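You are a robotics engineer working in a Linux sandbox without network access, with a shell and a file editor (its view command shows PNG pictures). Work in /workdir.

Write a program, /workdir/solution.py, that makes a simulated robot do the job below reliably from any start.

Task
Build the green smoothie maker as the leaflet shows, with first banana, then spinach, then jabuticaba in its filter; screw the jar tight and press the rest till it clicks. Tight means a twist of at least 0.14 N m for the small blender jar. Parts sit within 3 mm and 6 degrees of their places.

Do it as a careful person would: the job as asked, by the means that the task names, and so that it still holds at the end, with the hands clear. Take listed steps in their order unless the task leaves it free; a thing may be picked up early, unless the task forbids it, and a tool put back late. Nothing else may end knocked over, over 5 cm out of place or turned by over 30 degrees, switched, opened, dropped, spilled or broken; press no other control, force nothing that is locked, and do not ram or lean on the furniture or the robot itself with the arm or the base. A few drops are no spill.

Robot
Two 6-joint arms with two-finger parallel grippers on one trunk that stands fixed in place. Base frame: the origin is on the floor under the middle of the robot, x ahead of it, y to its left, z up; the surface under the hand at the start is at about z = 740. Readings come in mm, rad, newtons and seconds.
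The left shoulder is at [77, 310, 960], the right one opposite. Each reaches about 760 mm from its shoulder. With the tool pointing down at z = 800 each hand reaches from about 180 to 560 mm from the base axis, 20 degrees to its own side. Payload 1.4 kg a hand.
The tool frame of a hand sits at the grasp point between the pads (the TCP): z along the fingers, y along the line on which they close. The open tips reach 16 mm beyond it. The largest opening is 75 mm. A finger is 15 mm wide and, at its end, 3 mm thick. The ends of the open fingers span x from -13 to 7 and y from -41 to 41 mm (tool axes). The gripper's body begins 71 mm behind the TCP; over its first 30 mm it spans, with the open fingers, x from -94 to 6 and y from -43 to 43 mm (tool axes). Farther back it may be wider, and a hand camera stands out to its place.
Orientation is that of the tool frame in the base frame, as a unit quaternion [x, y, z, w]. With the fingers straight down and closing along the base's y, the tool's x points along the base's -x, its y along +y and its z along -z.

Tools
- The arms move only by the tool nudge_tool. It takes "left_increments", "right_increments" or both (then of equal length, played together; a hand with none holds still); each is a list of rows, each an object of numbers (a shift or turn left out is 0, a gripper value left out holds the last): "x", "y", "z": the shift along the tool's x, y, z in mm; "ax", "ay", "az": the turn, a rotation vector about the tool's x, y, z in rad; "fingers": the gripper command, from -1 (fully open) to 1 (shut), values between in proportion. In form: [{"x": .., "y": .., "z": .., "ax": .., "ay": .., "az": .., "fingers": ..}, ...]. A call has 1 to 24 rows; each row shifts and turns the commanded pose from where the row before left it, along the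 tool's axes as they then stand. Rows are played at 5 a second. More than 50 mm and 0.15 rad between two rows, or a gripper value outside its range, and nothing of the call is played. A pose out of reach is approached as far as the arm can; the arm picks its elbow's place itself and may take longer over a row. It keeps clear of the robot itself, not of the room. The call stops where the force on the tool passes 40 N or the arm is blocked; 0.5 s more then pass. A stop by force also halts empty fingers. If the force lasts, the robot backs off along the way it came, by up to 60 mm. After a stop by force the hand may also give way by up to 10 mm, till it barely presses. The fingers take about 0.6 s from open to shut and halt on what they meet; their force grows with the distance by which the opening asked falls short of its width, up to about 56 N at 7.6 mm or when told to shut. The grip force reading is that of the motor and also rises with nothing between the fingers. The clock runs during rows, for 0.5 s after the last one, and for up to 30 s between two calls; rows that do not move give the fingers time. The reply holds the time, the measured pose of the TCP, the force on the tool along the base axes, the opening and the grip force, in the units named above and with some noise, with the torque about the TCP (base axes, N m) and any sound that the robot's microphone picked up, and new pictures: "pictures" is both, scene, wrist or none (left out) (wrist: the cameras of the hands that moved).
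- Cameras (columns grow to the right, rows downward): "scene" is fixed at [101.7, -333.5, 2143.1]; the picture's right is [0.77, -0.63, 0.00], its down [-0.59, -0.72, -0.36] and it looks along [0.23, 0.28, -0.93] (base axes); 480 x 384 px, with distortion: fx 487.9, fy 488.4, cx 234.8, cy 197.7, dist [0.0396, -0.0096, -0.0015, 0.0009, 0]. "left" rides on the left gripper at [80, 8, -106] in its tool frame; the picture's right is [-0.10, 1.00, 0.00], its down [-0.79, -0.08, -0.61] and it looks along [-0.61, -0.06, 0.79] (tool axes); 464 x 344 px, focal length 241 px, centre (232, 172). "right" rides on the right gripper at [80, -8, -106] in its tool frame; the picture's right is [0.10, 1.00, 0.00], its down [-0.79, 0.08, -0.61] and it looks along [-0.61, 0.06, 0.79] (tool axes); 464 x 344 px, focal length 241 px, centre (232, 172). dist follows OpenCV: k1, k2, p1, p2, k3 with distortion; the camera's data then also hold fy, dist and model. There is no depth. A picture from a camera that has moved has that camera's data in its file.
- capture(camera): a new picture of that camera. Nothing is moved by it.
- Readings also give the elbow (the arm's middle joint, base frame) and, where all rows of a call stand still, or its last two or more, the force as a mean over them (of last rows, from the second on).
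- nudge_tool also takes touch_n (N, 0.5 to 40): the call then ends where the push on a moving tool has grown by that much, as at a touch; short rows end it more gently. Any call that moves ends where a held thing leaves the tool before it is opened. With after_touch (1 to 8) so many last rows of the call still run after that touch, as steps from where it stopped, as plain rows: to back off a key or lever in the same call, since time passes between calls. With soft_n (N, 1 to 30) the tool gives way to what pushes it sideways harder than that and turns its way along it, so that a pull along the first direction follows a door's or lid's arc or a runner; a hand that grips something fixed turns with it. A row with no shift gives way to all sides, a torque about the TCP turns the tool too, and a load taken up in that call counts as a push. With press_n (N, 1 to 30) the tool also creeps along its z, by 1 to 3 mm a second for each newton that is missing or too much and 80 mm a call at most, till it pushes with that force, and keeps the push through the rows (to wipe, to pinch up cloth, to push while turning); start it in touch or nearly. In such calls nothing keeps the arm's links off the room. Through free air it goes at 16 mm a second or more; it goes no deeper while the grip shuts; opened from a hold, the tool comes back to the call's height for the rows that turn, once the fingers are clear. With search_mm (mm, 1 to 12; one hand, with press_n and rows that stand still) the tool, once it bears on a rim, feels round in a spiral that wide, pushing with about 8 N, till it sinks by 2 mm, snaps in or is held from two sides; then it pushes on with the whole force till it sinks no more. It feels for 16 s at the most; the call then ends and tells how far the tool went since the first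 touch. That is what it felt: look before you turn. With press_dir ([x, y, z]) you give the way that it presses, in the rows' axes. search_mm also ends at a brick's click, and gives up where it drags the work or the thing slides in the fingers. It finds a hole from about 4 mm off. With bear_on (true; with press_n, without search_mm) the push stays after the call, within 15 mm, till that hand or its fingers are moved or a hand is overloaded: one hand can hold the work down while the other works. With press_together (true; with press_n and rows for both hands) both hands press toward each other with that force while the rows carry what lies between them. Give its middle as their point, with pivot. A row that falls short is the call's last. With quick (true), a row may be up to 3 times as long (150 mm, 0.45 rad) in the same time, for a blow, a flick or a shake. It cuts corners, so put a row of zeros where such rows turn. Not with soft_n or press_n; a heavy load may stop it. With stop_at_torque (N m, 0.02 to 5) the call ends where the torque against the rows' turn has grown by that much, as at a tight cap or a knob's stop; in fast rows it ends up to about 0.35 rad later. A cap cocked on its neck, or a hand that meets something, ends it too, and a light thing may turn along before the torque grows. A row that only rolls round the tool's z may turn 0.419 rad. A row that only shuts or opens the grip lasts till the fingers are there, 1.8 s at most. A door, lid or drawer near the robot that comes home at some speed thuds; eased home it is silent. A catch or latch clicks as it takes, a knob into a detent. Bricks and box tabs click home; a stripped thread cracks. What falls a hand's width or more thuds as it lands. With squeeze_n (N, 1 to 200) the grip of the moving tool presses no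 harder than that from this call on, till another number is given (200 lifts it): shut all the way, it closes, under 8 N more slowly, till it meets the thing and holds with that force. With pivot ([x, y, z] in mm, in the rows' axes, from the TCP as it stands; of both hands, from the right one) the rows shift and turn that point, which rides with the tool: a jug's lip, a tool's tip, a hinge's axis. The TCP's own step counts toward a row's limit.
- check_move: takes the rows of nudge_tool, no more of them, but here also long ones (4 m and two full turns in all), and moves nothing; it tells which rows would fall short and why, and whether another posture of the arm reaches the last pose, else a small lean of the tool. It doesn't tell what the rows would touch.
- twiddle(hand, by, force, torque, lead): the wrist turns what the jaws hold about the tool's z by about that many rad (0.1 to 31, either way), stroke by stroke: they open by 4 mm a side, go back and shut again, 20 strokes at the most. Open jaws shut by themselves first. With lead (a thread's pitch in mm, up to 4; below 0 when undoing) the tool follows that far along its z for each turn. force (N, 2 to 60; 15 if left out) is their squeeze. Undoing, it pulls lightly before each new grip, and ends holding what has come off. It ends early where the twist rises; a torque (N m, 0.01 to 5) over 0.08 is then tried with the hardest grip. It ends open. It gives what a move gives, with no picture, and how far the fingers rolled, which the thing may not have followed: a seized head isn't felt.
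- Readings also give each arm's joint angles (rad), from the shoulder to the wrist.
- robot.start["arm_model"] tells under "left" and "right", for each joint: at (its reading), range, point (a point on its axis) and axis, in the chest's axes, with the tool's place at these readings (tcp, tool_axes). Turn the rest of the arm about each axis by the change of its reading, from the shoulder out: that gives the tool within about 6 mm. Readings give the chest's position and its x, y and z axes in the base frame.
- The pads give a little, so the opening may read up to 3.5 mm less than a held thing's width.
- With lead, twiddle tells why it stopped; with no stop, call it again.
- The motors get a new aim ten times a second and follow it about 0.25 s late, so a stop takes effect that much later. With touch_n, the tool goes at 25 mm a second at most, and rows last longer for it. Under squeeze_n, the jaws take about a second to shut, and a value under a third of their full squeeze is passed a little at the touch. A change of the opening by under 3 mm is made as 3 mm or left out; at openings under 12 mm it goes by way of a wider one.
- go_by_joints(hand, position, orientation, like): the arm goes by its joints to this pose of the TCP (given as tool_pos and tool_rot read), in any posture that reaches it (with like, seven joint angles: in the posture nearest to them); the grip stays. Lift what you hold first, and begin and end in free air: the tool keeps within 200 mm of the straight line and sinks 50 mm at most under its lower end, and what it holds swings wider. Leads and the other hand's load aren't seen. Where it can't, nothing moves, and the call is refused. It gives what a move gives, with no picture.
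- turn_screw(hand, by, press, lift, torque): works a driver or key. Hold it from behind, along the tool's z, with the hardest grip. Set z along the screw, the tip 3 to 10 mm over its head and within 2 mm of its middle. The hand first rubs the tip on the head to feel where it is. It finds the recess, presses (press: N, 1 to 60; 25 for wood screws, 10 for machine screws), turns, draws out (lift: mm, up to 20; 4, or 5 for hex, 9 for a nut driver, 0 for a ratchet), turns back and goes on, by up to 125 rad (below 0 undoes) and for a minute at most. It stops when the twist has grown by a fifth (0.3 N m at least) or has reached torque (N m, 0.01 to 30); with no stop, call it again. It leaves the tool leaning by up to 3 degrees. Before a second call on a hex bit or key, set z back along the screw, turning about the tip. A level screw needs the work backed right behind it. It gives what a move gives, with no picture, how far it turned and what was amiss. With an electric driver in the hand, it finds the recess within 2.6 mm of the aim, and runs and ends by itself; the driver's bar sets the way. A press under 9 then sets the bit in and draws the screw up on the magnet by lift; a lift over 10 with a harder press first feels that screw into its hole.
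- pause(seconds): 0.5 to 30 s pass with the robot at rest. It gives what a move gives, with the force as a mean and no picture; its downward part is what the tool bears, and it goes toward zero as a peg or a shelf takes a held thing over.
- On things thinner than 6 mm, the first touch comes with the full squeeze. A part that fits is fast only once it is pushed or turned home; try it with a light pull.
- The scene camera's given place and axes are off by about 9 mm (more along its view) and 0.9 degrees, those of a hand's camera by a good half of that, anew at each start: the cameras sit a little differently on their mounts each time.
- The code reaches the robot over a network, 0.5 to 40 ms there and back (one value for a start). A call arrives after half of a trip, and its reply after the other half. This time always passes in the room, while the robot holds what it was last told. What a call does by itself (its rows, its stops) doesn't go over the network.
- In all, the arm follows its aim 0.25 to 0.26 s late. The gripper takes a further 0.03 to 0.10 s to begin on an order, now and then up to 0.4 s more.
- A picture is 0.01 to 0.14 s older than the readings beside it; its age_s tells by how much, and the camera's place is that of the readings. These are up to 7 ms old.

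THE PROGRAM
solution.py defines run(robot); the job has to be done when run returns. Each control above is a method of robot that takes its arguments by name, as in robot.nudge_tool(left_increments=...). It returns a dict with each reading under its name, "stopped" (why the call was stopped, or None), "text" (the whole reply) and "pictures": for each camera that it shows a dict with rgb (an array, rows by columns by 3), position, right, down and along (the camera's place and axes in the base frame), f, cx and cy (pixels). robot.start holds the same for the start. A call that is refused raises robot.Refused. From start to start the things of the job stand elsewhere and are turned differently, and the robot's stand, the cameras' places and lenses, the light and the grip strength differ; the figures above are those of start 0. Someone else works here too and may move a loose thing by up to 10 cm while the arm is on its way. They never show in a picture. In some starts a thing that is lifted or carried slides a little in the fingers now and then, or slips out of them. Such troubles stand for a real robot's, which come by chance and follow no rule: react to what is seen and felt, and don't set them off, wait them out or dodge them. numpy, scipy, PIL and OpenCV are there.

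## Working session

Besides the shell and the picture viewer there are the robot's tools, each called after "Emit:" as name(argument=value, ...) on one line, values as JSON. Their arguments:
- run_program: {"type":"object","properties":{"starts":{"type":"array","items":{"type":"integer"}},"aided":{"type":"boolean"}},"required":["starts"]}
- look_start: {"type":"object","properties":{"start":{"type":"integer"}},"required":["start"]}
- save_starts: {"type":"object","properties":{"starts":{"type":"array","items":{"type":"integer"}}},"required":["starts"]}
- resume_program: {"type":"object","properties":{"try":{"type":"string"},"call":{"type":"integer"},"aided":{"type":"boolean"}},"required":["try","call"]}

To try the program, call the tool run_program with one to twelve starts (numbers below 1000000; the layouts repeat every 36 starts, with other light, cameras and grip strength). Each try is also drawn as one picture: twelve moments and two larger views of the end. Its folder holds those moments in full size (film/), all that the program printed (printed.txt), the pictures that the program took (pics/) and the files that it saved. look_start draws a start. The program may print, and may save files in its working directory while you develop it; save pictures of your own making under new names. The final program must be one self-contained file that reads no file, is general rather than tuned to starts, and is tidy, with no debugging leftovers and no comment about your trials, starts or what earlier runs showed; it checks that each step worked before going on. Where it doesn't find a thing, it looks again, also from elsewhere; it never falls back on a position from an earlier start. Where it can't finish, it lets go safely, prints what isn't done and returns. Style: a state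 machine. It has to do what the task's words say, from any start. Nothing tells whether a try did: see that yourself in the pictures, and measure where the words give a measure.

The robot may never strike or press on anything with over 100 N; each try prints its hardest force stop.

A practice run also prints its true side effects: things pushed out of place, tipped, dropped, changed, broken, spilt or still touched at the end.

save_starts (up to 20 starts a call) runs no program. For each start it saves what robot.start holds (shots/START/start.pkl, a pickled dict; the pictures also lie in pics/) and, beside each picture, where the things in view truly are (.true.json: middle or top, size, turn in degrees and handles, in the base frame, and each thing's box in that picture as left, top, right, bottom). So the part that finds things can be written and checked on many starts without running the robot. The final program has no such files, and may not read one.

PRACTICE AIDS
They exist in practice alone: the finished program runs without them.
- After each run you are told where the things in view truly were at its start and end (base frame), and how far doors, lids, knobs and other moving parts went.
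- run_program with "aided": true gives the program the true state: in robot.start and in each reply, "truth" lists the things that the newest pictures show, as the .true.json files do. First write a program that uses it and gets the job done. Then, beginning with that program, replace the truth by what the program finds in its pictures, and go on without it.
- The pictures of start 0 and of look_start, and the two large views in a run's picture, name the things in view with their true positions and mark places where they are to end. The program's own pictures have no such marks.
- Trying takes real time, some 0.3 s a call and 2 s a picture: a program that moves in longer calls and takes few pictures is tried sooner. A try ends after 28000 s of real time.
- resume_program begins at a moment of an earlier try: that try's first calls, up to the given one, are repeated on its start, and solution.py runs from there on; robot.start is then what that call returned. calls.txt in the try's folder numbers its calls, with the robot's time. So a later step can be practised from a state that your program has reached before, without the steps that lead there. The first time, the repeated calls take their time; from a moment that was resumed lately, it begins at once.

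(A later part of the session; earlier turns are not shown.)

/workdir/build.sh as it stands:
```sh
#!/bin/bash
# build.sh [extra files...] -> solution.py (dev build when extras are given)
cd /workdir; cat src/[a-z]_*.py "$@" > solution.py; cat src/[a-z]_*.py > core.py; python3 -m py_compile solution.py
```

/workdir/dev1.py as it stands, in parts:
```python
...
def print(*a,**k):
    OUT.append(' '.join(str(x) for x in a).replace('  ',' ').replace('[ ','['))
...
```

Emit:
run_program(starts=[2182,2183,2184,2185,2186,2187,2188,2189,2190,2192,2193,2195], aided=false)

```text
start 2182: the program ran to its end; ended at 1201 s after 754 calls; force stops 0; side effects: none; picture: runs/064_start2182/film.png
truly, at the start (base frame, mm): green motor base middle [565.0, 63.0, 793.0], turned -93.0 degrees; jar pad middle [461.0, 373.0, 758.0], turned -92.0 degrees; impeller plate middle [352.0, 351.0, 759.0], turned -92.0 degrees; gasket middle [457.0, 238.0, 757.0], turned -92.0 degrees; filter tube middle [479.0, -389.0, 817.0], turned -82.0 degrees; banana chunk middle [332.0, -237.0, 768.0], turned -82.0 degrees; frozen spinach ball middle [344.0, -321.0, 764.0], turned -82.0 degrees; frozen jabuticaba middle [355.0, -406.0, 763.0], turned -82.0 degrees; drive clutch middle [342.0, 217.0, 756.0], turned -92.0 degrees; jar collar middle [569.0, 370.0, 769.0], turned -92.0 degrees; small blender jar middle [541.0, -254.0, 823.0], turned -82.0 degrees; black jar lid middle [565.0, 235.0, 761.0], turned -92.0 degrees; filler cap middle [573.0, -376.0, 762.0], turned -82.0 degrees; grey draining board middle [459.0, 303.0, 747.0], turned -92.0 degrees; beige fruit board middle [448.0, -307.0, 746.0], turned -82.0 degrees
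truly, at the end (base frame, mm): green motor base middle [565.0, 64.0, 793.0], turned -93.0 degrees; gasket middle [568.0, 63.0, 860.0], turned -112.0 degrees; filter tube middle [568.0, 62.0, 928.0], turned -38.0 degrees; banana chunk middle [567.0, 63.0, 896.0], turned -89.0 degrees; frozen spinach ball middle [566.0, 62.0, 931.0], turned -44.0 degrees; frozen jabuticaba middle [568.0, 65.0, 959.0], turned -25.0 degrees; jar collar middle [569.0, 64.0, 859.0], turned -126.0 degrees; small blender jar middle [570.0, 44.0, 938.0], turned -88.0 degrees; black jar lid middle [569.0, 64.0, 1018.0], turned -109.0 degrees; filler cap middle [569.0, 64.0, 1034.0], turned -40.0 degrees; grey draining board middle [459.0, 303.0, 747.0], turned -92.0 degrees; beige fruit board middle [448.0, -307.0, 746.0], turned -82.0 degrees
The smoothie maker is built.

start 2183: the program ran to its end; ended at 1286 s after 809 calls; force stops 0; side effects: none; picture: runs/064_start2183/film.png
truly, at the start (base frame, mm): green motor base middle [541.0, 42.0, 793.0], turned -53.0 degrees; jar pad middle [434.0, 392.0, 758.0], turned -85.0 degrees; impeller plate middle [329.0, 358.0, 759.0], turned -85.0 degrees; gasket middle [445.0, 257.0, 757.0], turned -85.0 degrees; filter tube middle [484.0, -368.0, 817.0], turned -87.0 degrees; banana chunk middle [350.0, -205.0, 768.0], turned -87.0 degrees; frozen spinach ball middle [355.0, -290.0, 764.0], turned -87.0 degrees; frozen jabuticaba middle [360.0, -375.0, 763.0], turned -87.0 degrees; drive clutch middle [332.0, 223.0, 756.0], turned -85.0 degrees; jar collar middle [542.0, 400.0, 769.0], turned -85.0 degrees; small blender jar middle [557.0, -238.0, 823.0], turned -87.0 degrees; black jar lid middle [553.0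, 266.0, 761.0], turned -85.0 degrees; filler cap middle [579.0, -362.0, 762.0], turned -87.0 degrees; grey draining board middle [440.0, 322.0, 747.0], turned -85.0 degrees; beige fruit board middle [459.0, -284.0, 746.0], turned -87.0 degrees
truly, at the end (base frame, mm): green motor base middle [541.0, 42.0, 793.0], turned -53.0 degrees; impeller plate middle [545.0, 43.0, 865.0], turned -128.0 degrees; gasket middle [543.0, 44.0, 860.0], turned -108.0 degrees; filter tube middle [542.0, 43.0, 928.0], turned -49.0 degrees; banana chunk middle [542.0, 42.0, 896.0], turned -66.0 degrees; frozen spinach ball middle [541.0, 42.0, 931.0], turned -53.0 degrees; frozen jabuticaba middle [542.0, 45.0, 959.0], turned -32.0 degrees; jar collar middle [544.0, 44.0, 859.0], turned -127.0 degrees; small blender jar middle [555.0, 29.0, 938.0], turned -53.0 degrees; black jar lid middle [544.0, 44.0, 1018.0], turned -130.0 degrees; filler cap middle [544.0, 44.0, 1034.0], turned -44.0 degrees; grey draining board middle [440.0, 323.0, 747.0], turned -85.0 degrees; beige fruit board middle [459.0, -284.0, 746.0], turned -87.0 degrees
grasp: the lid is not where it was
The smoothie maker is built.

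start 2184: the program ran to its end; ended at 1511 s after 996 calls; force stops 0; side effects: none; picture: runs/064_start2184/film.png
truly, at the start (base frame, mm): green motor base middle [514.0, -8.0, 793.0], turned -127.0 degrees; jar pad middle [442.0, 355.0, 758.0], turned -89.0 degrees; impeller plate middle [334.0, 329.0, 759.0], turned -89.0 degrees; gasket middle [444.0, 220.0, 757.0], turned -89.0 degrees; filter tube middle [476.0, -370.0, 817.0], turned -87.0 degrees; banana chunk middle [342.0, -207.0, 768.0], turned -87.0 degrees; frozen spinach ball middle [347.0, -292.0, 764.0], turned -87.0 degrees; frozen jabuticaba middle [351.0, -376.0, 763.0], turned -87.0 degrees; drive clutch middle [329.0, 193.0, 756.0], turned -89.0 degrees; jar collar middle [550.0, 356.0, 769.0], turned -89.0 degrees; small blender jar middle [549.0, -240.0, 823.0], turned -87.0 degrees; black jar lid middle [552.0, 221.0, 761.0], turned -89.0 degrees; filler cap middle [571.0, -365.0, 762.0], turned -87.0 degrees; beige fruit board middle [452.0, -286.0, 746.0], turned -87.0 degrees; grey draining board middle [443.0, 285.0, 747.0], turned -89.0 degrees
truly, at the end (base frame, mm): green motor base middle [514.0, -8.0, 793.0], turned -127.0 degrees; impeller plate middle [516.0, -10.0, 865.0], turned -143.0 degrees; gasket middle [516.0, -11.0, 860.0], turned -125.0 degrees; filter tube middle [516.0, -12.0, 928.0], turned -46.0 degrees; banana chunk middle [516.0, -12.0, 896.0], turned -78.0 degrees; frozen spinach ball middle [517.0, -14.0, 931.0], turned -57.0 degrees; frozen jabuticaba middle [516.0, -10.0, 959.0], turned -38.0 degrees; jar collar middle [517.0, -10.0, 859.0], turned -138.0 degrees; small blender jar middle [505.0, -25.0, 938.0], turned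 -129.0 degrees; black jar lid middle [517.0, -10.0, 1018.0], turned -114.0 degrees; filler cap middle [517.0, -10.0, 1034.0], turned -47.0 degrees; grey draining board middle [443.0, 285.0, 747.0], turned -89.0 degrees; beige fruit board middle [452.0, -286.0, 746.0], turned -87.0 degrees
carry: the left arm fell short: stopped in row 5 (left hand): the held thing left the tool; the commanded pose is now the measured one
insert: the filter does not go in
The smoothie maker is built.

start 2185: the program ran to its end; ended at 1198 s after 756 calls; force stops 0; side effects: none; picture: runs/064_start2185/film.png
truly, at the start (base frame, mm): green motor base middle [525.0, 26.0, 793.0], turned -107.0 degrees; jar pad middle [466.0, 371.0, 758.0], turned -100.0 degrees; impeller plate middle [355.0, 366.0, 759.0], turned -100.0 degrees; gasket middle [441.0, 238.0, 757.0], turned -100.0 degrees; filter tube middle [470.0, -372.0, 817.0], turned -87.0 degrees; banana chunk middle [335.0, -210.0, 768.0], turned -87.0 degrees; frozen spinach ball middle [340.0, -295.0, 764.0], turned -87.0 degrees; frozen jabuticaba middle [345.0, -380.0, 763.0], turned -87.0 degrees; drive clutch middle [324.0, 235.0, 756.0], turned -100.0 degrees; jar collar middle [572.0, 351.0, 769.0], turned -100.0 degrees; small blender jar middle [543.0, -242.0, 823.0], turned -87.0 degrees; black jar lid middle [548.0, 219.0, 761.0], turned -100.0 degrees; filler cap middle [565.0, -367.0, 762.0], turned -87.0 degrees; grey draining board middle [453.0, 302.0, 747.0], turned -100.0 degrees; beige fruit board middle [445.0, -289.0, 746.0], turned -87.0 degrees
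truly, at the end (base frame, mm): green motor base middle [525.0, 25.0, 793.0], turned -107.0 degrees; impeller plate middle [528.0, 26.0, 865.0], turned -143.0 degrees; gasket middle [528.0, 25.0, 860.0], turned -135.0 degrees; filter tube middle [529.0, 25.0, 928.0], turned -39.0 degrees; banana chunk middle [529.0, 24.0, 896.0], turned -71.0 degrees; frozen spinach ball middle [529.0, 27.0, 931.0], turned -53.0 degrees; frozen jabuticaba middle [527.0, 25.0, 959.0], turned -38.0 degrees; jar collar middle [529.0, 24.0, 859.0], turned -142.0 degrees; small blender jar middle [523.0, 6.0, 938.0], turned -108.0 degrees; black jar lid middle [529.0, 24.0, 1018.0], turned -121.0 degrees; filler cap middle [529.0, 24.0, 1034.0], turned -44.0 degrees; beige fruit board middle [445.0, -289.0, 746.0], turned -87.0 degrees; grey draining board middle [453.0, 302.0, 747.0], turned -100.0 degrees
grasp: the impeller is not where it was
The smoothie maker is built.

start 2186: the program ran to its end; ended at 1829 s after 1227 calls; force stops 0; side effects: none; picture: runs/064_start2186/film.png
truly, at the start (base frame, mm): green motor base middle [535.0, -1.0, 793.0], turned -127.0 degrees; jar pad middle [438.0, 346.0, 758.0], turned -91.0 degrees; impeller plate middle [330.0, 322.0, 759.0], turned -91.0 degrees; gasket middle [436.0, 211.0, 757.0], turned -91.0 degrees; filter tube middle [460.0, -386.0, 817.0], turned -92.0 degrees; banana chunk middle [343.0, -211.0, 768.0], turned -92.0 degrees; frozen spinach ball middle [339.0, -296.0, 764.0], turned -92.0 degrees; frozen jabuticaba middle [335.0, -381.0, 763.0], turned -92.0 degrees; drive clutch middle [321.0, 187.0, 756.0], turned -91.0 degrees; jar collar middle [546.0, 344.0, 769.0], turned -91.0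 degrees; small blender jar middle [546.0, -264.0, 823.0], turned -92.0 degrees; black jar lid middle [544.0, 209.0, 761.0], turned -91.0 degrees; filler cap middle [555.0, -390.0, 762.0], turned -92.0 degrees; beige fruit board middle [444.0, -301.0, 746.0], turned -92.0 degrees; grey draining board middle [437.0, 276.0, 747.0], turned -91.0 degrees
truly, at the end (base frame, mm): green motor base middle [535.0, -1.0, 793.0], turned -127.0 degrees; impeller plate middle [538.0, -3.0, 865.0], turned -137.0 degrees; gasket middle [537.0, -3.0, 860.0], turned -115.0 degrees; filter tube middle [537.0, -5.0, 928.0], turned -48.0 degrees; banana chunk middle [535.0, -6.0, 896.0], turned -81.0 degrees; frozen spinach ball middle [535.0, -6.0, 931.0], turned -61.0 degrees; frozen jabuticaba middle [539.0, -3.0, 959.0], turned -44.0 degrees; jar collar middle [538.0, -4.0, 859.0], turned -132.0 degrees; small blender jar middle [526.0, -18.0, 938.0], turned -129.0 degrees; black jar lid middle [538.0, -4.0, 1018.0], turned -113.0 degrees; filler cap middle [538.0, -4.0, 1034.0], turned -50.0 degrees; grey draining board middle [437.0, 276.0, 747.0], turned -91.0 degrees; beige fruit board middle [444.0, -301.0, 746.0], turned -92.0 degrees
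insert: the jar does not go in
locate: the right arm fell short: row 13 (row 13: joint 4 at its end (1 is at the shoulder); short by 11.0 mm and 0.017 rad)
The smoothie maker is built.

start 2187: the program ran to its end; ended at 1289 s after 819 calls; force stops 1, the hardest at 40 N; side effects: none; picture: runs/064_start2187/film.png
truly, at the start (base frame, mm): green motor base middle [569.0, 26.0, 793.0], turned -76.0 degrees; jar pad middle [443.0, 342.0, 758.0], turned -88.0 degrees; impeller plate middle [336.0, 313.0, 759.0], turned -88.0 degrees; gasket middle [449.0, 207.0, 757.0], turned -88.0 degrees; filter tube middle [463.0, -367.0, 817.0], turned -95.0 degrees; banana chunk middle [351.0, -188.0, 768.0], turned -95.0 degrees; frozen spinach ball middle [345.0, -273.0, 764.0], turned -95.0 degrees; frozen jabuticaba middle [338.0, -357.0, 763.0], turned -95.0 degrees; drive clutch middle [335.0, 178.0, 756.0], turned -88.0 degrees; jar collar middle [551.0, 347.0, 769.0], turned -88.0 degrees; small blender jar middle [552.0, -248.0, 823.0], turned -95.0 degrees; black jar lid middle [557.0, 212.0, 761.0], turned -88.0 degrees; filler cap middle [557.0, -375.0, 762.0], turned -95.0 degrees; beige fruit board middle [449.0, -281.0, 746.0], turned -95.0 degrees; grey draining board middle [446.0, 272.0, 747.0], turned -88.0 degrees
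truly, at the end (base frame, mm): green motor base middle [568.0, 27.0, 793.0], turned -76.0 degrees; gasket middle [572.0, 29.0, 860.0], turned -107.0 degrees; filter tube middle [573.0, 28.0, 928.0], turned -52.0 degrees; banana chunk middle [573.0, 29.0, 896.0], turned -83.0 degrees; frozen spinach ball middle [574.0, 28.0, 931.0], turned -65.0 degrees; frozen jabuticaba middle [571.0, 27.0, 959.0], turned -52.0 degrees; jar collar middle [572.0, 28.0, 859.0], turned -122.0 degrees; small blender jar middle [577.0, 9.0, 938.0], turned -75.0 degrees; black jar lid middle [572.0, 28.0, 1018.0], turned -105.0 degrees; filler cap middle [572.0, 28.0, 1034.0], turned -54.0 degrees; grey draining board middle [446.0, 273.0, 747.0], turned -88.0 degrees; beige fruit board middle [449.0, -281.0, 746.0], turned -95.0 degrees
The smoothie maker is built.

start 2188: the program ran to its end; ended at 1383 s after 887 calls; force stops 0; side effects: none; picture: runs/064_start2188/film.png
truly, at the start (base frame, mm): green motor base middle [559.0, 25.0, 793.0], turned -123.0 degrees; jar pad middle [453.0, 385.0, 758.0], turned -83.0 degrees; impeller plate middle [348.0, 347.0, 759.0], turned -83.0 degrees; gasket middle [468.0, 251.0, 757.0], turned -83.0 degrees; filter tube middle [466.0, -370.0, 817.0], turned -94.0 degrees; banana chunk middle [352.0, -193.0, 768.0], turned -94.0 degrees; frozen spinach ball middle [347.0, -277.0, 764.0], turned -94.0 degrees; frozen jabuticaba middle [341.0, -362.0, 763.0], turned -94.0 degrees; drive clutch middle [357.0, 212.0, 756.0], turned -83.0 degrees; jar collar middle [560.0, 397.0, 769.0], turned -83.0 degrees; small blender jar middle [554.0, -250.0, 823.0], turned -94.0 degrees; black jar lid middle [576.0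, 263.0, 761.0], turned -83.0 degrees; filler cap middle [561.0, -376.0, 762.0], turned -94.0 degrees; beige fruit board middle [451.0, -284.0, 746.0], turned -94.0 degrees; grey draining board middle [461.0, 315.0, 747.0], turned -83.0 degrees
truly, at the end (base frame, mm): green motor base middle [559.0, 26.0, 793.0], turned -123.0 degrees; gasket middle [562.0, 25.0, 860.0], turned -121.0 degrees; filter tube middle [564.0, 26.0, 928.0], turned -48.0 degrees; banana chunk middle [564.0, 26.0, 896.0], turned -81.0 degrees; frozen spinach ball middle [565.0, 26.0, 931.0], turned -63.0 degrees; frozen jabuticaba middle [562.0, 24.0, 959.0], turned -50.0 degrees; jar collar middle [562.0, 24.0, 859.0], turned -133.0 degrees; small blender jar middle [551.0, 8.0, 938.0], turned -125.0 degrees; black jar lid middle [562.0, 24.0, 1018.0], turned -108.0 degrees; filler cap middle [562.0, 24.0, 1034.0], turned -52.0 degrees; grey draining board middle [461.0, 316.0, 747.0], turned -83.0 degrees; beige fruit board middle [451.0, -284.0, 746.0], turned -94.0 degrees
grasp: the clutch is not where it was
The smoothie maker is built.

start 2189: the program ran to its end; ended at 1644 s after 1072 calls; force stops 0; side effects: none; picture: runs/064_start2189/film.png
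truly, at the start (base frame, mm): green motor base middle [555.0, -4.0, 793.0], turned -100.0 degrees; jar pad middle [443.0, 390.0, 758.0], turned -86.0 degrees; impeller plate middle [337.0, 358.0, 759.0], turned -86.0 degrees; gasket middle [452.0, 255.0, 757.0], turned -86.0 degrees; filter tube middle [471.0, -397.0, 817.0], turned -85.0 degrees; banana chunk middle [332.0, -238.0, 768.0], turned -85.0 degrees; frozen spinach ball middle [339.0, -323.0, 764.0], turned -85.0 degrees; frozen jabuticaba middle [347.0, -408.0, 763.0], turned -85.0 degrees; drive clutch middle [338.0, 223.0, 756.0], turned -86.0 degrees; jar collar middle [551.0, 397.0, 769.0], turned -86.0 degrees; small blender jar middle [540.0, -265.0, 823.0], turned -85.0 degrees; black jar lid middle [559.0, 262.0, 761.0], turned -86.0 degrees; filler cap middle [566.0, -389.0, 762.0], turned -85.0 degrees; beige fruit board middle [444.0, -314.0, 746.0], turned -85.0 degrees; grey draining board middle [447.0, 320.0, 747.0], turned -86.0 degrees
truly, at the end (base frame, mm): green motor base middle [555.0, -4.0, 793.0], turned -101.0 degrees; gasket middle [559.0, -4.0, 860.0], turned -121.0 degrees; filter tube middle [559.0, -5.0, 928.0], turned -40.0 degrees; banana chunk middle [558.0, -4.0, 896.0], turned -82.0 degrees; frozen spinach ball middle [560.0, -7.0, 931.0], turned -51.0 degrees; frozen jabuticaba middle [559.0, -3.0, 959.0], turned -27.0 degrees; jar collar middle [559.0, -5.0, 859.0], turned -133.0 degrees; small blender jar middle [555.0, -24.0, 938.0], turned -101.0 degrees; black jar lid middle [559.0, -5.0, 1018.0], turned -112.0 degrees; filler cap middle [559.0, -5.0, 1034.0], turned -45.0 degrees; grey draining board middle [448.0, 321.0, 747.0], turned -86.0 degrees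; beige fruit board middle [444.0, -314.0, 746.0], turned -85.0 degrees
The smoothie maker is built.

start 2190: the program ran to its end; ended at 1702 s after 1058 calls; force stops 0; side effects: none; picture: runs/064_start2190/film.png
truly, at the start (base frame, mm): green motor base middle [582.0, 43.0, 793.0], turned -102.0 degrees; jar pad middle [457.0, 369.0, 758.0], turned -84.0 degrees; impeller plate middle [352.0, 333.0, 759.0], turned -84.0 degrees; gasket middle [471.0, 235.0, 757.0], turned -84.0 degrees; filter tube middle [482.0, -388.0, 817.0], turned -84.0 degrees; banana chunk middle [340.0, -233.0, 768.0], turned -84.0 degrees; frozen spinach ball middle [349.0, -317.0, 764.0], turned -84.0 degrees; frozen jabuticaba middle [358.0, -402.0, 763.0], turned -84.0 degrees; drive clutch middle [359.0, 198.0, 756.0], turned -84.0 degrees; jar collar middle [564.0, 380.0, 769.0], turned -84.0 degrees; small blender jar middle [548.0, -254.0, 823.0], turned -84.0 degrees; black jar lid middle [578.0, 246.0, 761.0], turned -84.0 degrees; filler cap middle [577.0, -378.0, 762.0], turned -84.0 degrees; beige fruit board middle [453.0, -306.0, 746.0], turned -84.0 degrees; grey draining board middle [464.0, 299.0, 747.0], turned -84.0 degrees
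truly, at the end (base frame, mm): green motor base middle [582.0, 43.0, 793.0], turned -103.0 degrees; impeller plate middle [587.0, 43.0, 865.0], turned -127.0 degrees; gasket middle [586.0, 43.0, 860.0], turned -110.0 degrees; filter tube middle [585.0, 44.0, 928.0], turned -40.0 degrees; banana chunk middle [586.0, 42.0, 896.0], turned -111.0 degrees; frozen spinach ball middle [585.0, 45.0, 931.0], turned -49.0 degrees; frozen jabuticaba middle [586.0, 41.0, 959.0], turned -35.0 degrees; jar collar middle [586.0, 42.0, 859.0], turned -121.0 degrees; small blender jar middle [585.0, 23.0, 938.0], turned -95.0 degrees; black jar lid middle [586.0, 42.0, 1018.0], turned -104.0 degrees; filler cap middle [586.0, 42.0, 1034.0], turned -43.0 degrees; beige fruit board middle [453.0, -306.0, 746.0], turned -84.0 degrees; grey draining board middle [464.0, 299.0, 747.0], turned -84.0 degrees
The smoothie maker is built.

start 2192: the program ran to its end; ended at 1207 s after 760 calls; force stops 0; side effects: none; picture: runs/064_start2192/film.png
truly, at the start (base frame, mm): green motor base middle [558.0, 31.0, 793.0], turned -82.0 degrees; jar pad middle [466.0, 363.0, 758.0], turned -93.0 degrees; impeller plate middle [357.0, 343.0, 759.0], turned -93.0 degrees; gasket middle [460.0, 228.0, 757.0], turned -93.0 degrees; filter tube middle [457.0, -391.0, 817.0], turned -98.0 degrees; banana chunk middle [358.0, -205.0, 768.0], turned -98.0 degrees; frozen spinach ball middle [345.0, -289.0, 764.0], turned -98.0 degrees; frozen jabuticaba middle [333.0, -373.0, 763.0], turned -98.0 degrees; drive clutch middle [344.0, 208.0, 756.0], turned -93.0 degrees; jar collar middle [574.0, 358.0, 769.0], turned -93.0 degrees; small blender jar middle [554.0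, -278.0, 823.0], turned -98.0 degrees; black jar lid middle [568.0, 224.0, 761.0], turned -93.0 degrees; filler cap middle [551.0, -405.0, 762.0], turned -98.0 degrees; grey draining board middle [463.0, 293.0, 747.0], turned -93.0 degrees; beige fruit board middle [449.0, -304.0, 746.0], turned -98.0 degrees
truly, at the end (base frame, mm): green motor base middle [558.0, 31.0, 793.0], turned -82.0 degrees; gasket middle [563.0, 32.0, 860.0], turned -116.0 degrees; filter tube middle [563.0, 32.0, 928.0], turned -51.0 degrees; banana chunk middle [563.0, 33.0, 896.0], turned -82.0 degrees; frozen spinach ball middle [561.0, 32.0, 931.0], turned -64.0 degrees; frozen jabuticaba middle [565.0, 33.0, 959.0], turned -49.0 degrees; jar collar middle [562.0, 32.0, 859.0], turned -132.0 degrees; small blender jar middle [565.0, 13.0, 938.0], turned -82.0 degrees; black jar lid middle [562.0, 32.0, 1018.0], turned -112.0 degrees; filler cap middle [562.0, 32.0, 1034.0], turned -52.0 degrees; beige fruit board middle [449.0, -304.0, 746.0], turned -98.0 degrees; grey draining board middle [463.0, 293.0, 747.0], turned -93.0 degrees
The smoothie maker is built.

start 2193: the program ran to its end; ended at 1401 s after 920 calls; force stops 0; side effects: none; picture: runs/064_start2193/film.png
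truly, at the start (base frame, mm): green motor base middle [528.0, -24.0, 793.0], turned -70.0 degrees; jar pad middle [431.0, 384.0, 758.0], turned -90.0 degrees; impeller plate middle [323.0, 359.0, 759.0], turned -90.0 degrees; gasket middle [432.0, 249.0, 757.0], turned -90.0 degrees; filter tube middle [458.0, -403.0, 817.0], turned -98.0 degrees; banana chunk middle [358.0, -217.0, 768.0], turned -98.0 degrees; frozen spinach ball middle [346.0, -301.0, 764.0], turned -98.0 degrees; frozen jabuticaba middle [334.0, -385.0, 763.0], turned -98.0 degrees; drive clutch middle [317.0, 224.0, 756.0], turned -90.0 degrees; jar collar middle [539.0, 385.0, 769.0], turned -90.0 degrees; small blender jar middle [555.0, -289.0, 823.0], turned -98.0 degrees; black jar lid middle [540.0, 250.0, 761.0], turned -90.0 degrees; filler cap middle [552.0, -416.0, 762.0], turned -98.0 degrees; beige fruit board middle [450.0, -316.0, 746.0], turned -98.0 degrees; grey draining board middle [431.0, 314.0, 747.0], turned -90.0 degrees
truly, at the end (base frame, mm): green motor base middle [529.0, -24.0, 793.0], turned -70.0 degrees; impeller plate middle [532.0, -23.0, 865.0], turned -140.0 degrees; gasket middle [533.0, -22.0, 860.0], turned -136.0 degrees; filter tube middle [532.0, -22.0, 928.0], turned -54.0 degrees; banana chunk middle [533.0, -22.0, 896.0], turned -84.0 degrees; frozen spinach ball middle [534.0, -23.0, 931.0], turned -71.0 degrees; frozen jabuticaba middle [530.0, -21.0, 959.0], turned -52.0 degrees; jar collar middle [532.0, -23.0, 859.0], turned -136.0 degrees; small blender jar middle [539.0, -41.0, 938.0], turned -70.0 degrees; black jar lid middle [532.0, -23.0, 1018.0], turned -122.0 degrees; filler cap middle [532.0, -23.0, 1034.0], turned -54.0 degrees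; grey draining board middle [432.0, 314.0, 747.0], turned -90.0 degrees; beige fruit board middle [450.0, -316.0, 746.0], turned -98.0 degrees
carry: the left arm fell short: stopped in row 9 (left hand): the held thing left the tool; the commanded pose is now the measured one
carry: the gasket is not seen in the fingers
carry: the gasket is not seen in the fingers
carry: the gasket is not seen in the fingers
carry: the left arm fell short: stopped in row 9 (left hand): the held thing left the tool; the commanded pose is now the measured one
The smoothie maker is built.

start 2195: the program ran to its end; ended at 1291 s after 819 calls; force stops 0; side effects: none; picture: runs/064_start2195/film.png
truly, at the start (base frame, mm): green motor base middle [549.0, 29.0, 793.0], turned -92.0 degrees; jar pad middle [437.0, 364.0, 758.0], turned -86.0 degrees; impeller plate middle [330.0, 332.0, 759.0], turned -86.0 degrees; gasket middle [445.0, 230.0, 757.0], turned -86.0 degrees; filter tube middle [463.0, -382.0, 817.0], turned -91.0 degrees; banana chunk middle [341.0, -210.0, 768.0], turned -91.0 degrees; frozen spinach ball middle [340.0, -295.0, 764.0], turned -91.0 degrees; frozen jabuticaba middle [338.0, -380.0, 763.0], turned -91.0 degrees; drive clutch middle [332.0, 197.0, 756.0], turned -86.0 degrees; jar collar middle [544.0, 372.0, 769.0], turned -86.0 degrees; small blender jar middle [545.0, -258.0, 823.0], turned -91.0 degrees; black jar lid middle [553.0, 237.0, 761.0], turned -86.0 degrees; filler cap middle [558.0, -384.0, 762.0], turned -91.0 degrees; grey draining board middle [441.0, 295.0, 747.0], turned -86.0 degrees; beige fruit board middle [445.0, -297.0, 746.0], turned -91.0 degrees
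truly, at the end (base frame, mm): green motor base middle [549.0, 29.0, 793.0], turned -92.0 degrees; gasket middle [553.0, 30.0, 860.0], turned -118.0 degrees; filter tube middle [554.0, 30.0, 928.0], turned -45.0 degrees; banana chunk middle [555.0, 30.0, 896.0], turned -75.0 degrees; frozen spinach ball middle [554.0, 31.0, 931.0], turned -57.0 degrees; frozen jabuticaba middle [552.0, 31.0, 959.0], turned -42.0 degrees; jar collar middle [553.0, 29.0, 859.0], turned -131.0 degrees; small blender jar middle [551.0, 10.0, 938.0], turned -96.0 degrees; black jar lid middle [553.0, 29.0, 1018.0], turned -108.0 degrees; filler cap middle [553.0, 29.0, 1034.0], turned -48.0 degrees; grey draining board middle [441.0, 295.0, 747.0], turned -86.0 degrees; beige fruit board middle [445.0, -297.0, 746.0], turned -91.0 degrees
The smoothie maker is built.
```

```bash
cd /workdir; ls runs/064_start2187 ; head -5 runs/064_start2187/calls.txt; awk '{ $1="";$2="";$3=""; print}' runs/064_start2187/calls.txt | sort | uniq -c | sort -rn | head -20; cat runs/064_start2187/printed.txt | tail -5; ls runs/064_start2187/pics | head -5; ls runs/064_start2187/pics | wc -l; ls runs/064_start2187/film
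```

```text
calls.txt
film
film.png
pics
printed.txt
solution.py
1 2.4 s nudge_tool
2 3.1 s nudge_tool
3 3.1 s capture
4 5.7 s nudge_tool
5 6.4 s nudge_tool
    574    nudge_tool
    245    capture
The smoothie maker is built.
000_left.json
000_left.png
000_right.json
000_right.png
000_scene.json
496
00_0s.png
01_41s.png
02_105s.png
03_153s.png
04_216s.png
05_299s.png
06_466s.png
07_642s.png
08_837s.png
09_982s.png
10_1149s.png
11_1289s.png
```

View /workdir/runs/064_start2187/film.png

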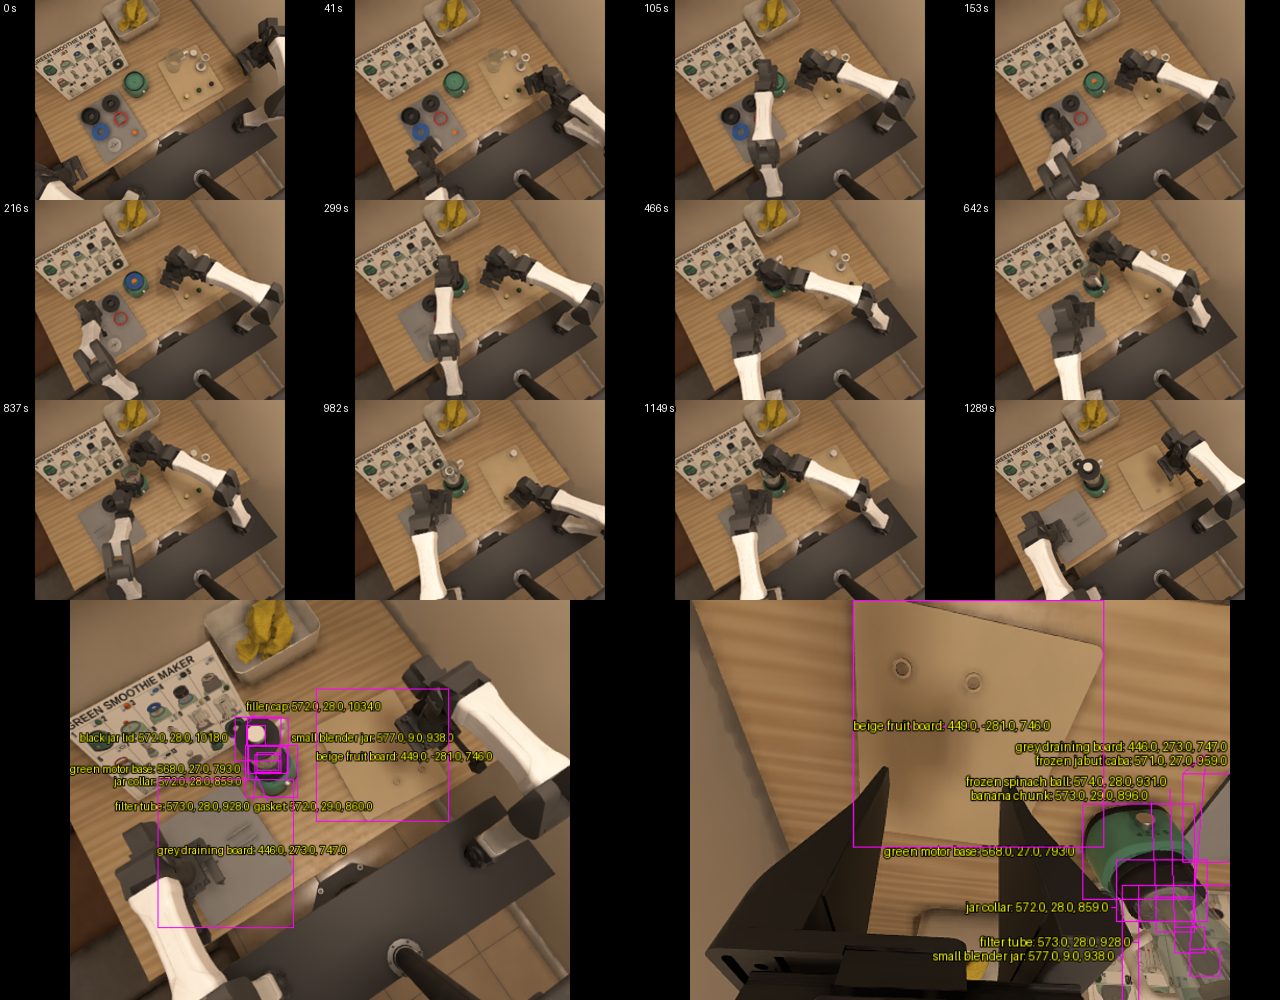

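```bash
cd /workdir && python3 - <<'E'
import cv2,glob,numpy as np
ims=[]
for r in sorted(glob.glob('runs/064_*')):
    f=sorted(glob.glob(r+'/film/*.png'))[-1]; im=cv2.imread(f); im=cv2.resize(im,(400,320),interpolation=cv2.INTER_AREA)
    cv2.putText(im,r[-4:],(5,20),0,0.7,(0,255,255),2); ims.append(im)
cv2.imwrite('v.png',np.vstack([np.hstack(ims[i:i+4]) for i in range(0,12,4)]))
E
```

```text
(no output)
```

View /workdir/v.png

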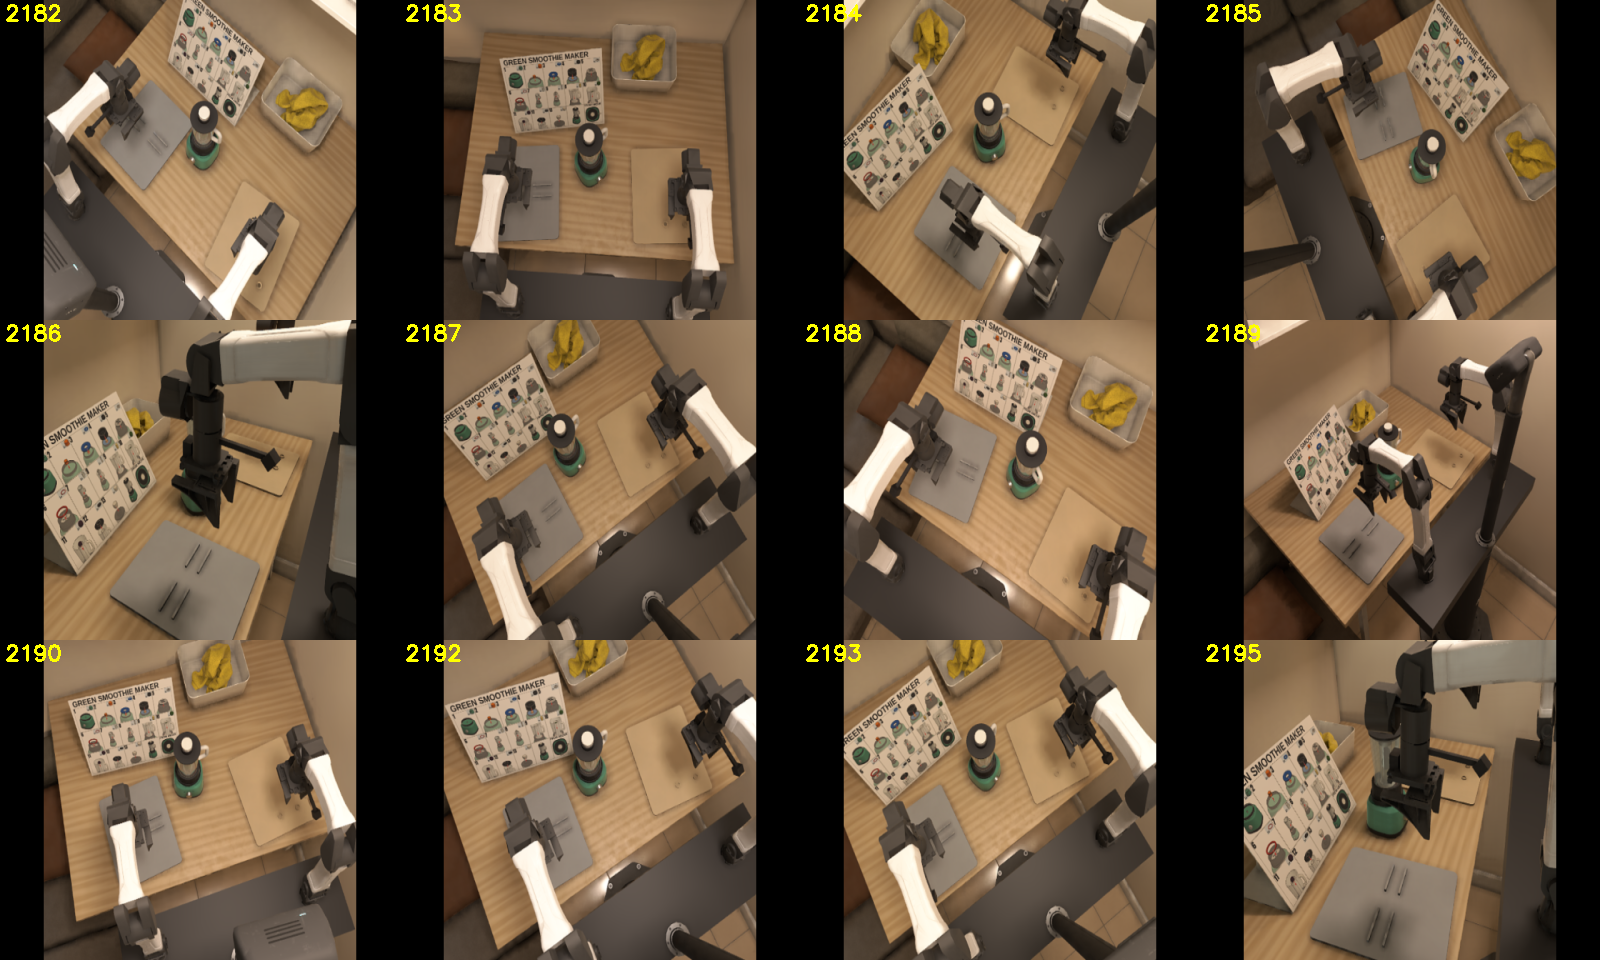

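View /workdir/runs/064_start2193/film.png

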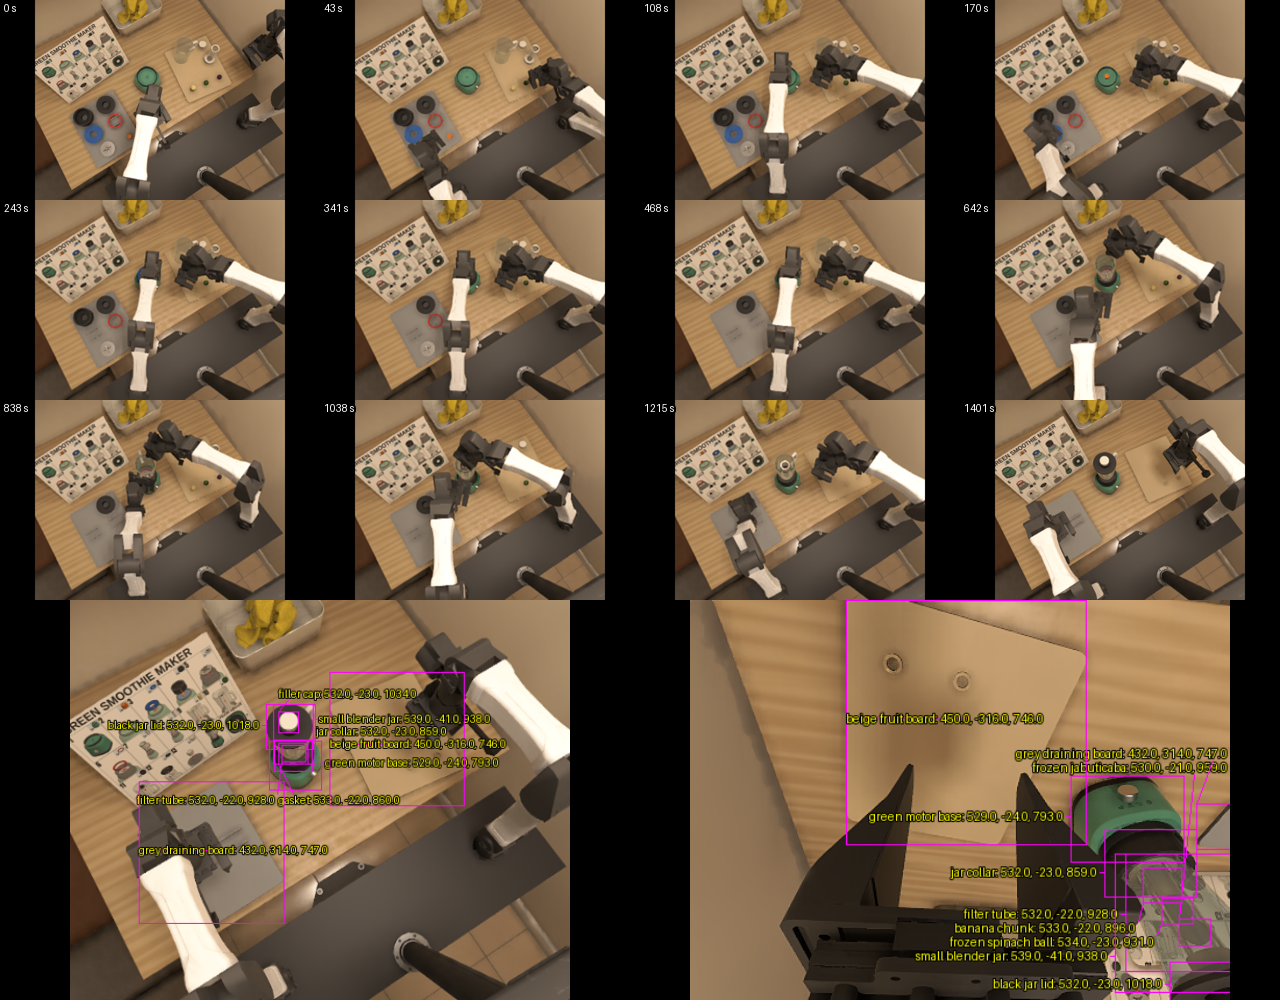

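```bash
cd /workdir && ls runs/064_start2193/pics | sed -n 1,14p; cat runs/064_start2193/pics/003_left.json | head -30; cat > sheet.py <<'E'
import cv2,glob,sys,numpy as np,os
r,a,b=sys.argv[1],int(sys.argv[2]),int(sys.argv[3]); side=sys.argv[4] if len(sys.argv)>4 else ''; W=int(sys.argv[5]) if len(sys.argv)>5 else 8
fs=sorted([f for f in glob.glob('runs/%s/pics/*%s.png'%(r,side)) if a<=int(os.path.basename(f).split('_')[0])<=b],key=lambda f:int(os.path.basename(f).split('_')[0]))
w=1600//W; h=w*344//464; ims=[]
for f in fs:
    im=cv2.resize(cv2.imread(f),(w,h),interpolation=cv2.INTER_AREA); cv2.putText(im,os.path.basename(f)[:-4],(3,14),0,0.5,(0,255,255),1); ims.append(im)
while len(ims)%W: ims.append(np.zeros((h,w,3),np.uint8))
cv2.imwrite('v.png',np.vstack([np.hstack(ims[i:i+W]) for i in range(0,len(ims),W)])); print(len(fs))
E
python3 sheet.py 064_start2193 0 470 left 10
```

```text
000_left.json
000_left.png
000_right.json
000_right.png
000_scene.json
000_scene.png
003_left.json
003_left.png
007_right.json
007_right.png
009_left.json
009_left.png
013_left.json
013_left.png
{"position": [249.4, 307.4, 1109.0], "right": [0.0977, 0.9952, 0.0028], "down": [0.7863, -0.0789, 0.6128], "along": [0.6101, -0.0577, -0.7902], "f": 241.0, "cx": 232.0, "cy": 172.0, "age_s": 0.072}85
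```

View /workdir/v.png

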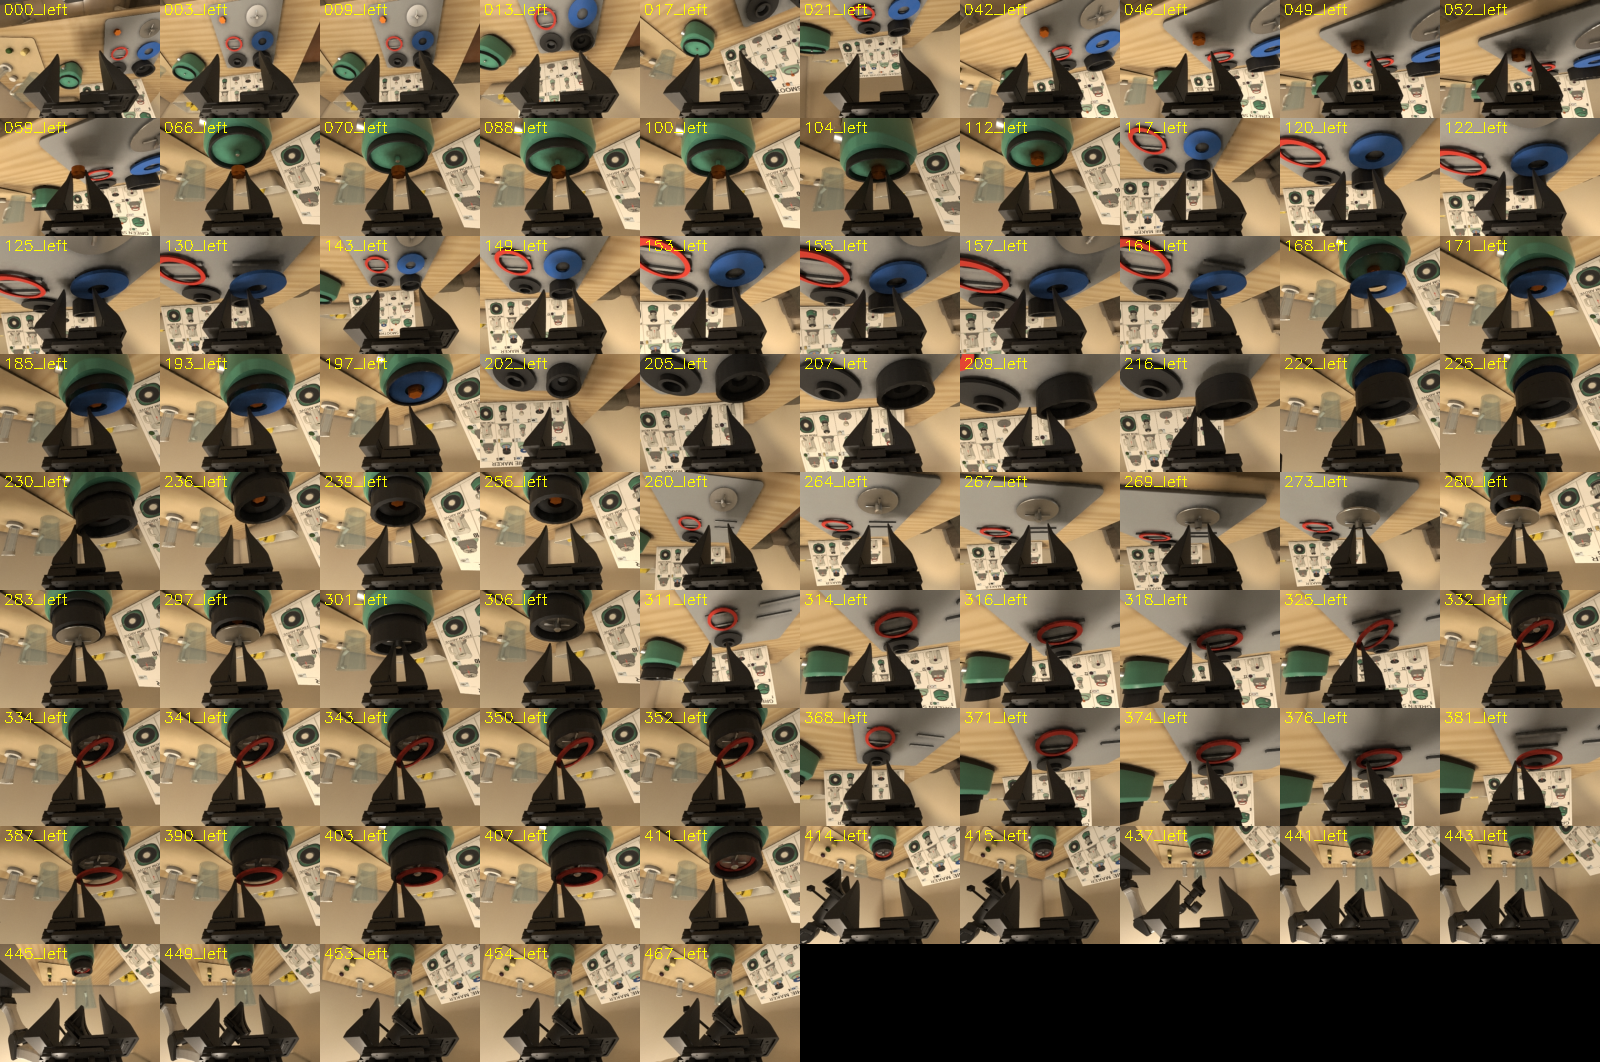

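```bash
cd /workdir && python3 sheet.py 064_start2193 780 920 left 10 && cp v.png v1.png && python3 sheet.py 064_start2184 100 400 left 10 && python3 -c "
import cv2,numpy as np
cv2.imwrite('v.png',np.vstack([cv2.imread('v1.png'),cv2.imread('v.png')]))"
```

```text
25
53
```

View /workdir/v.png

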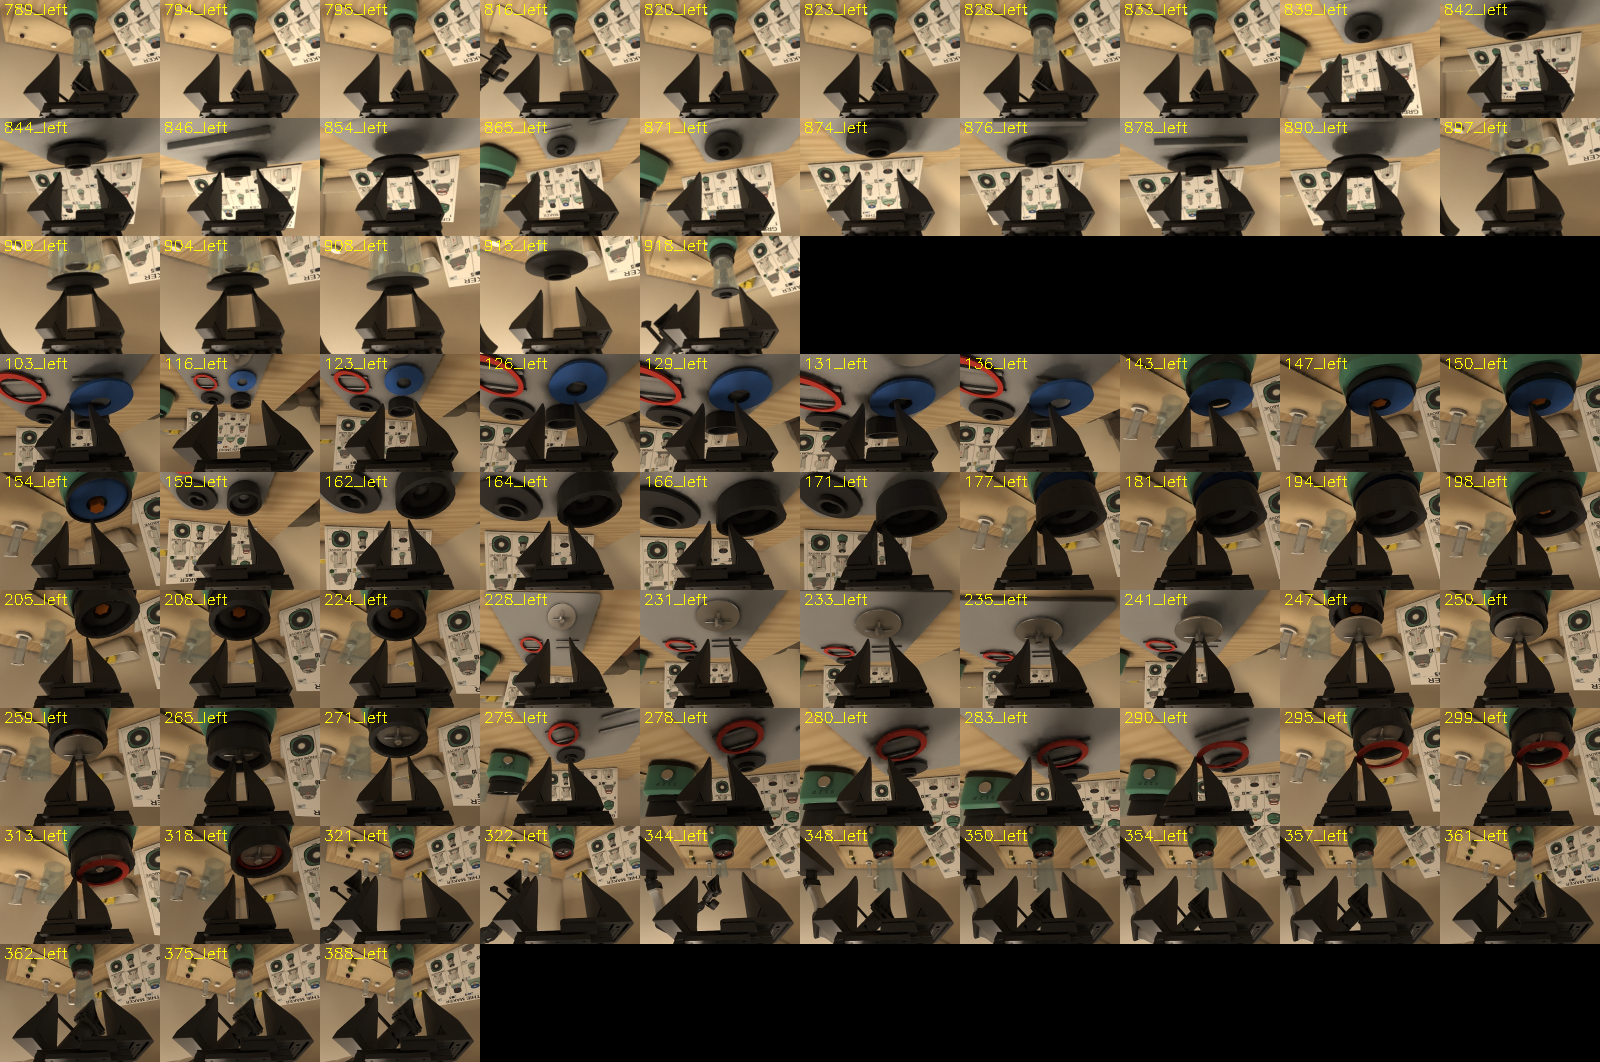

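```bash
cd /workdir && ./build.sh dev1.py
```

```text
(no output)
```

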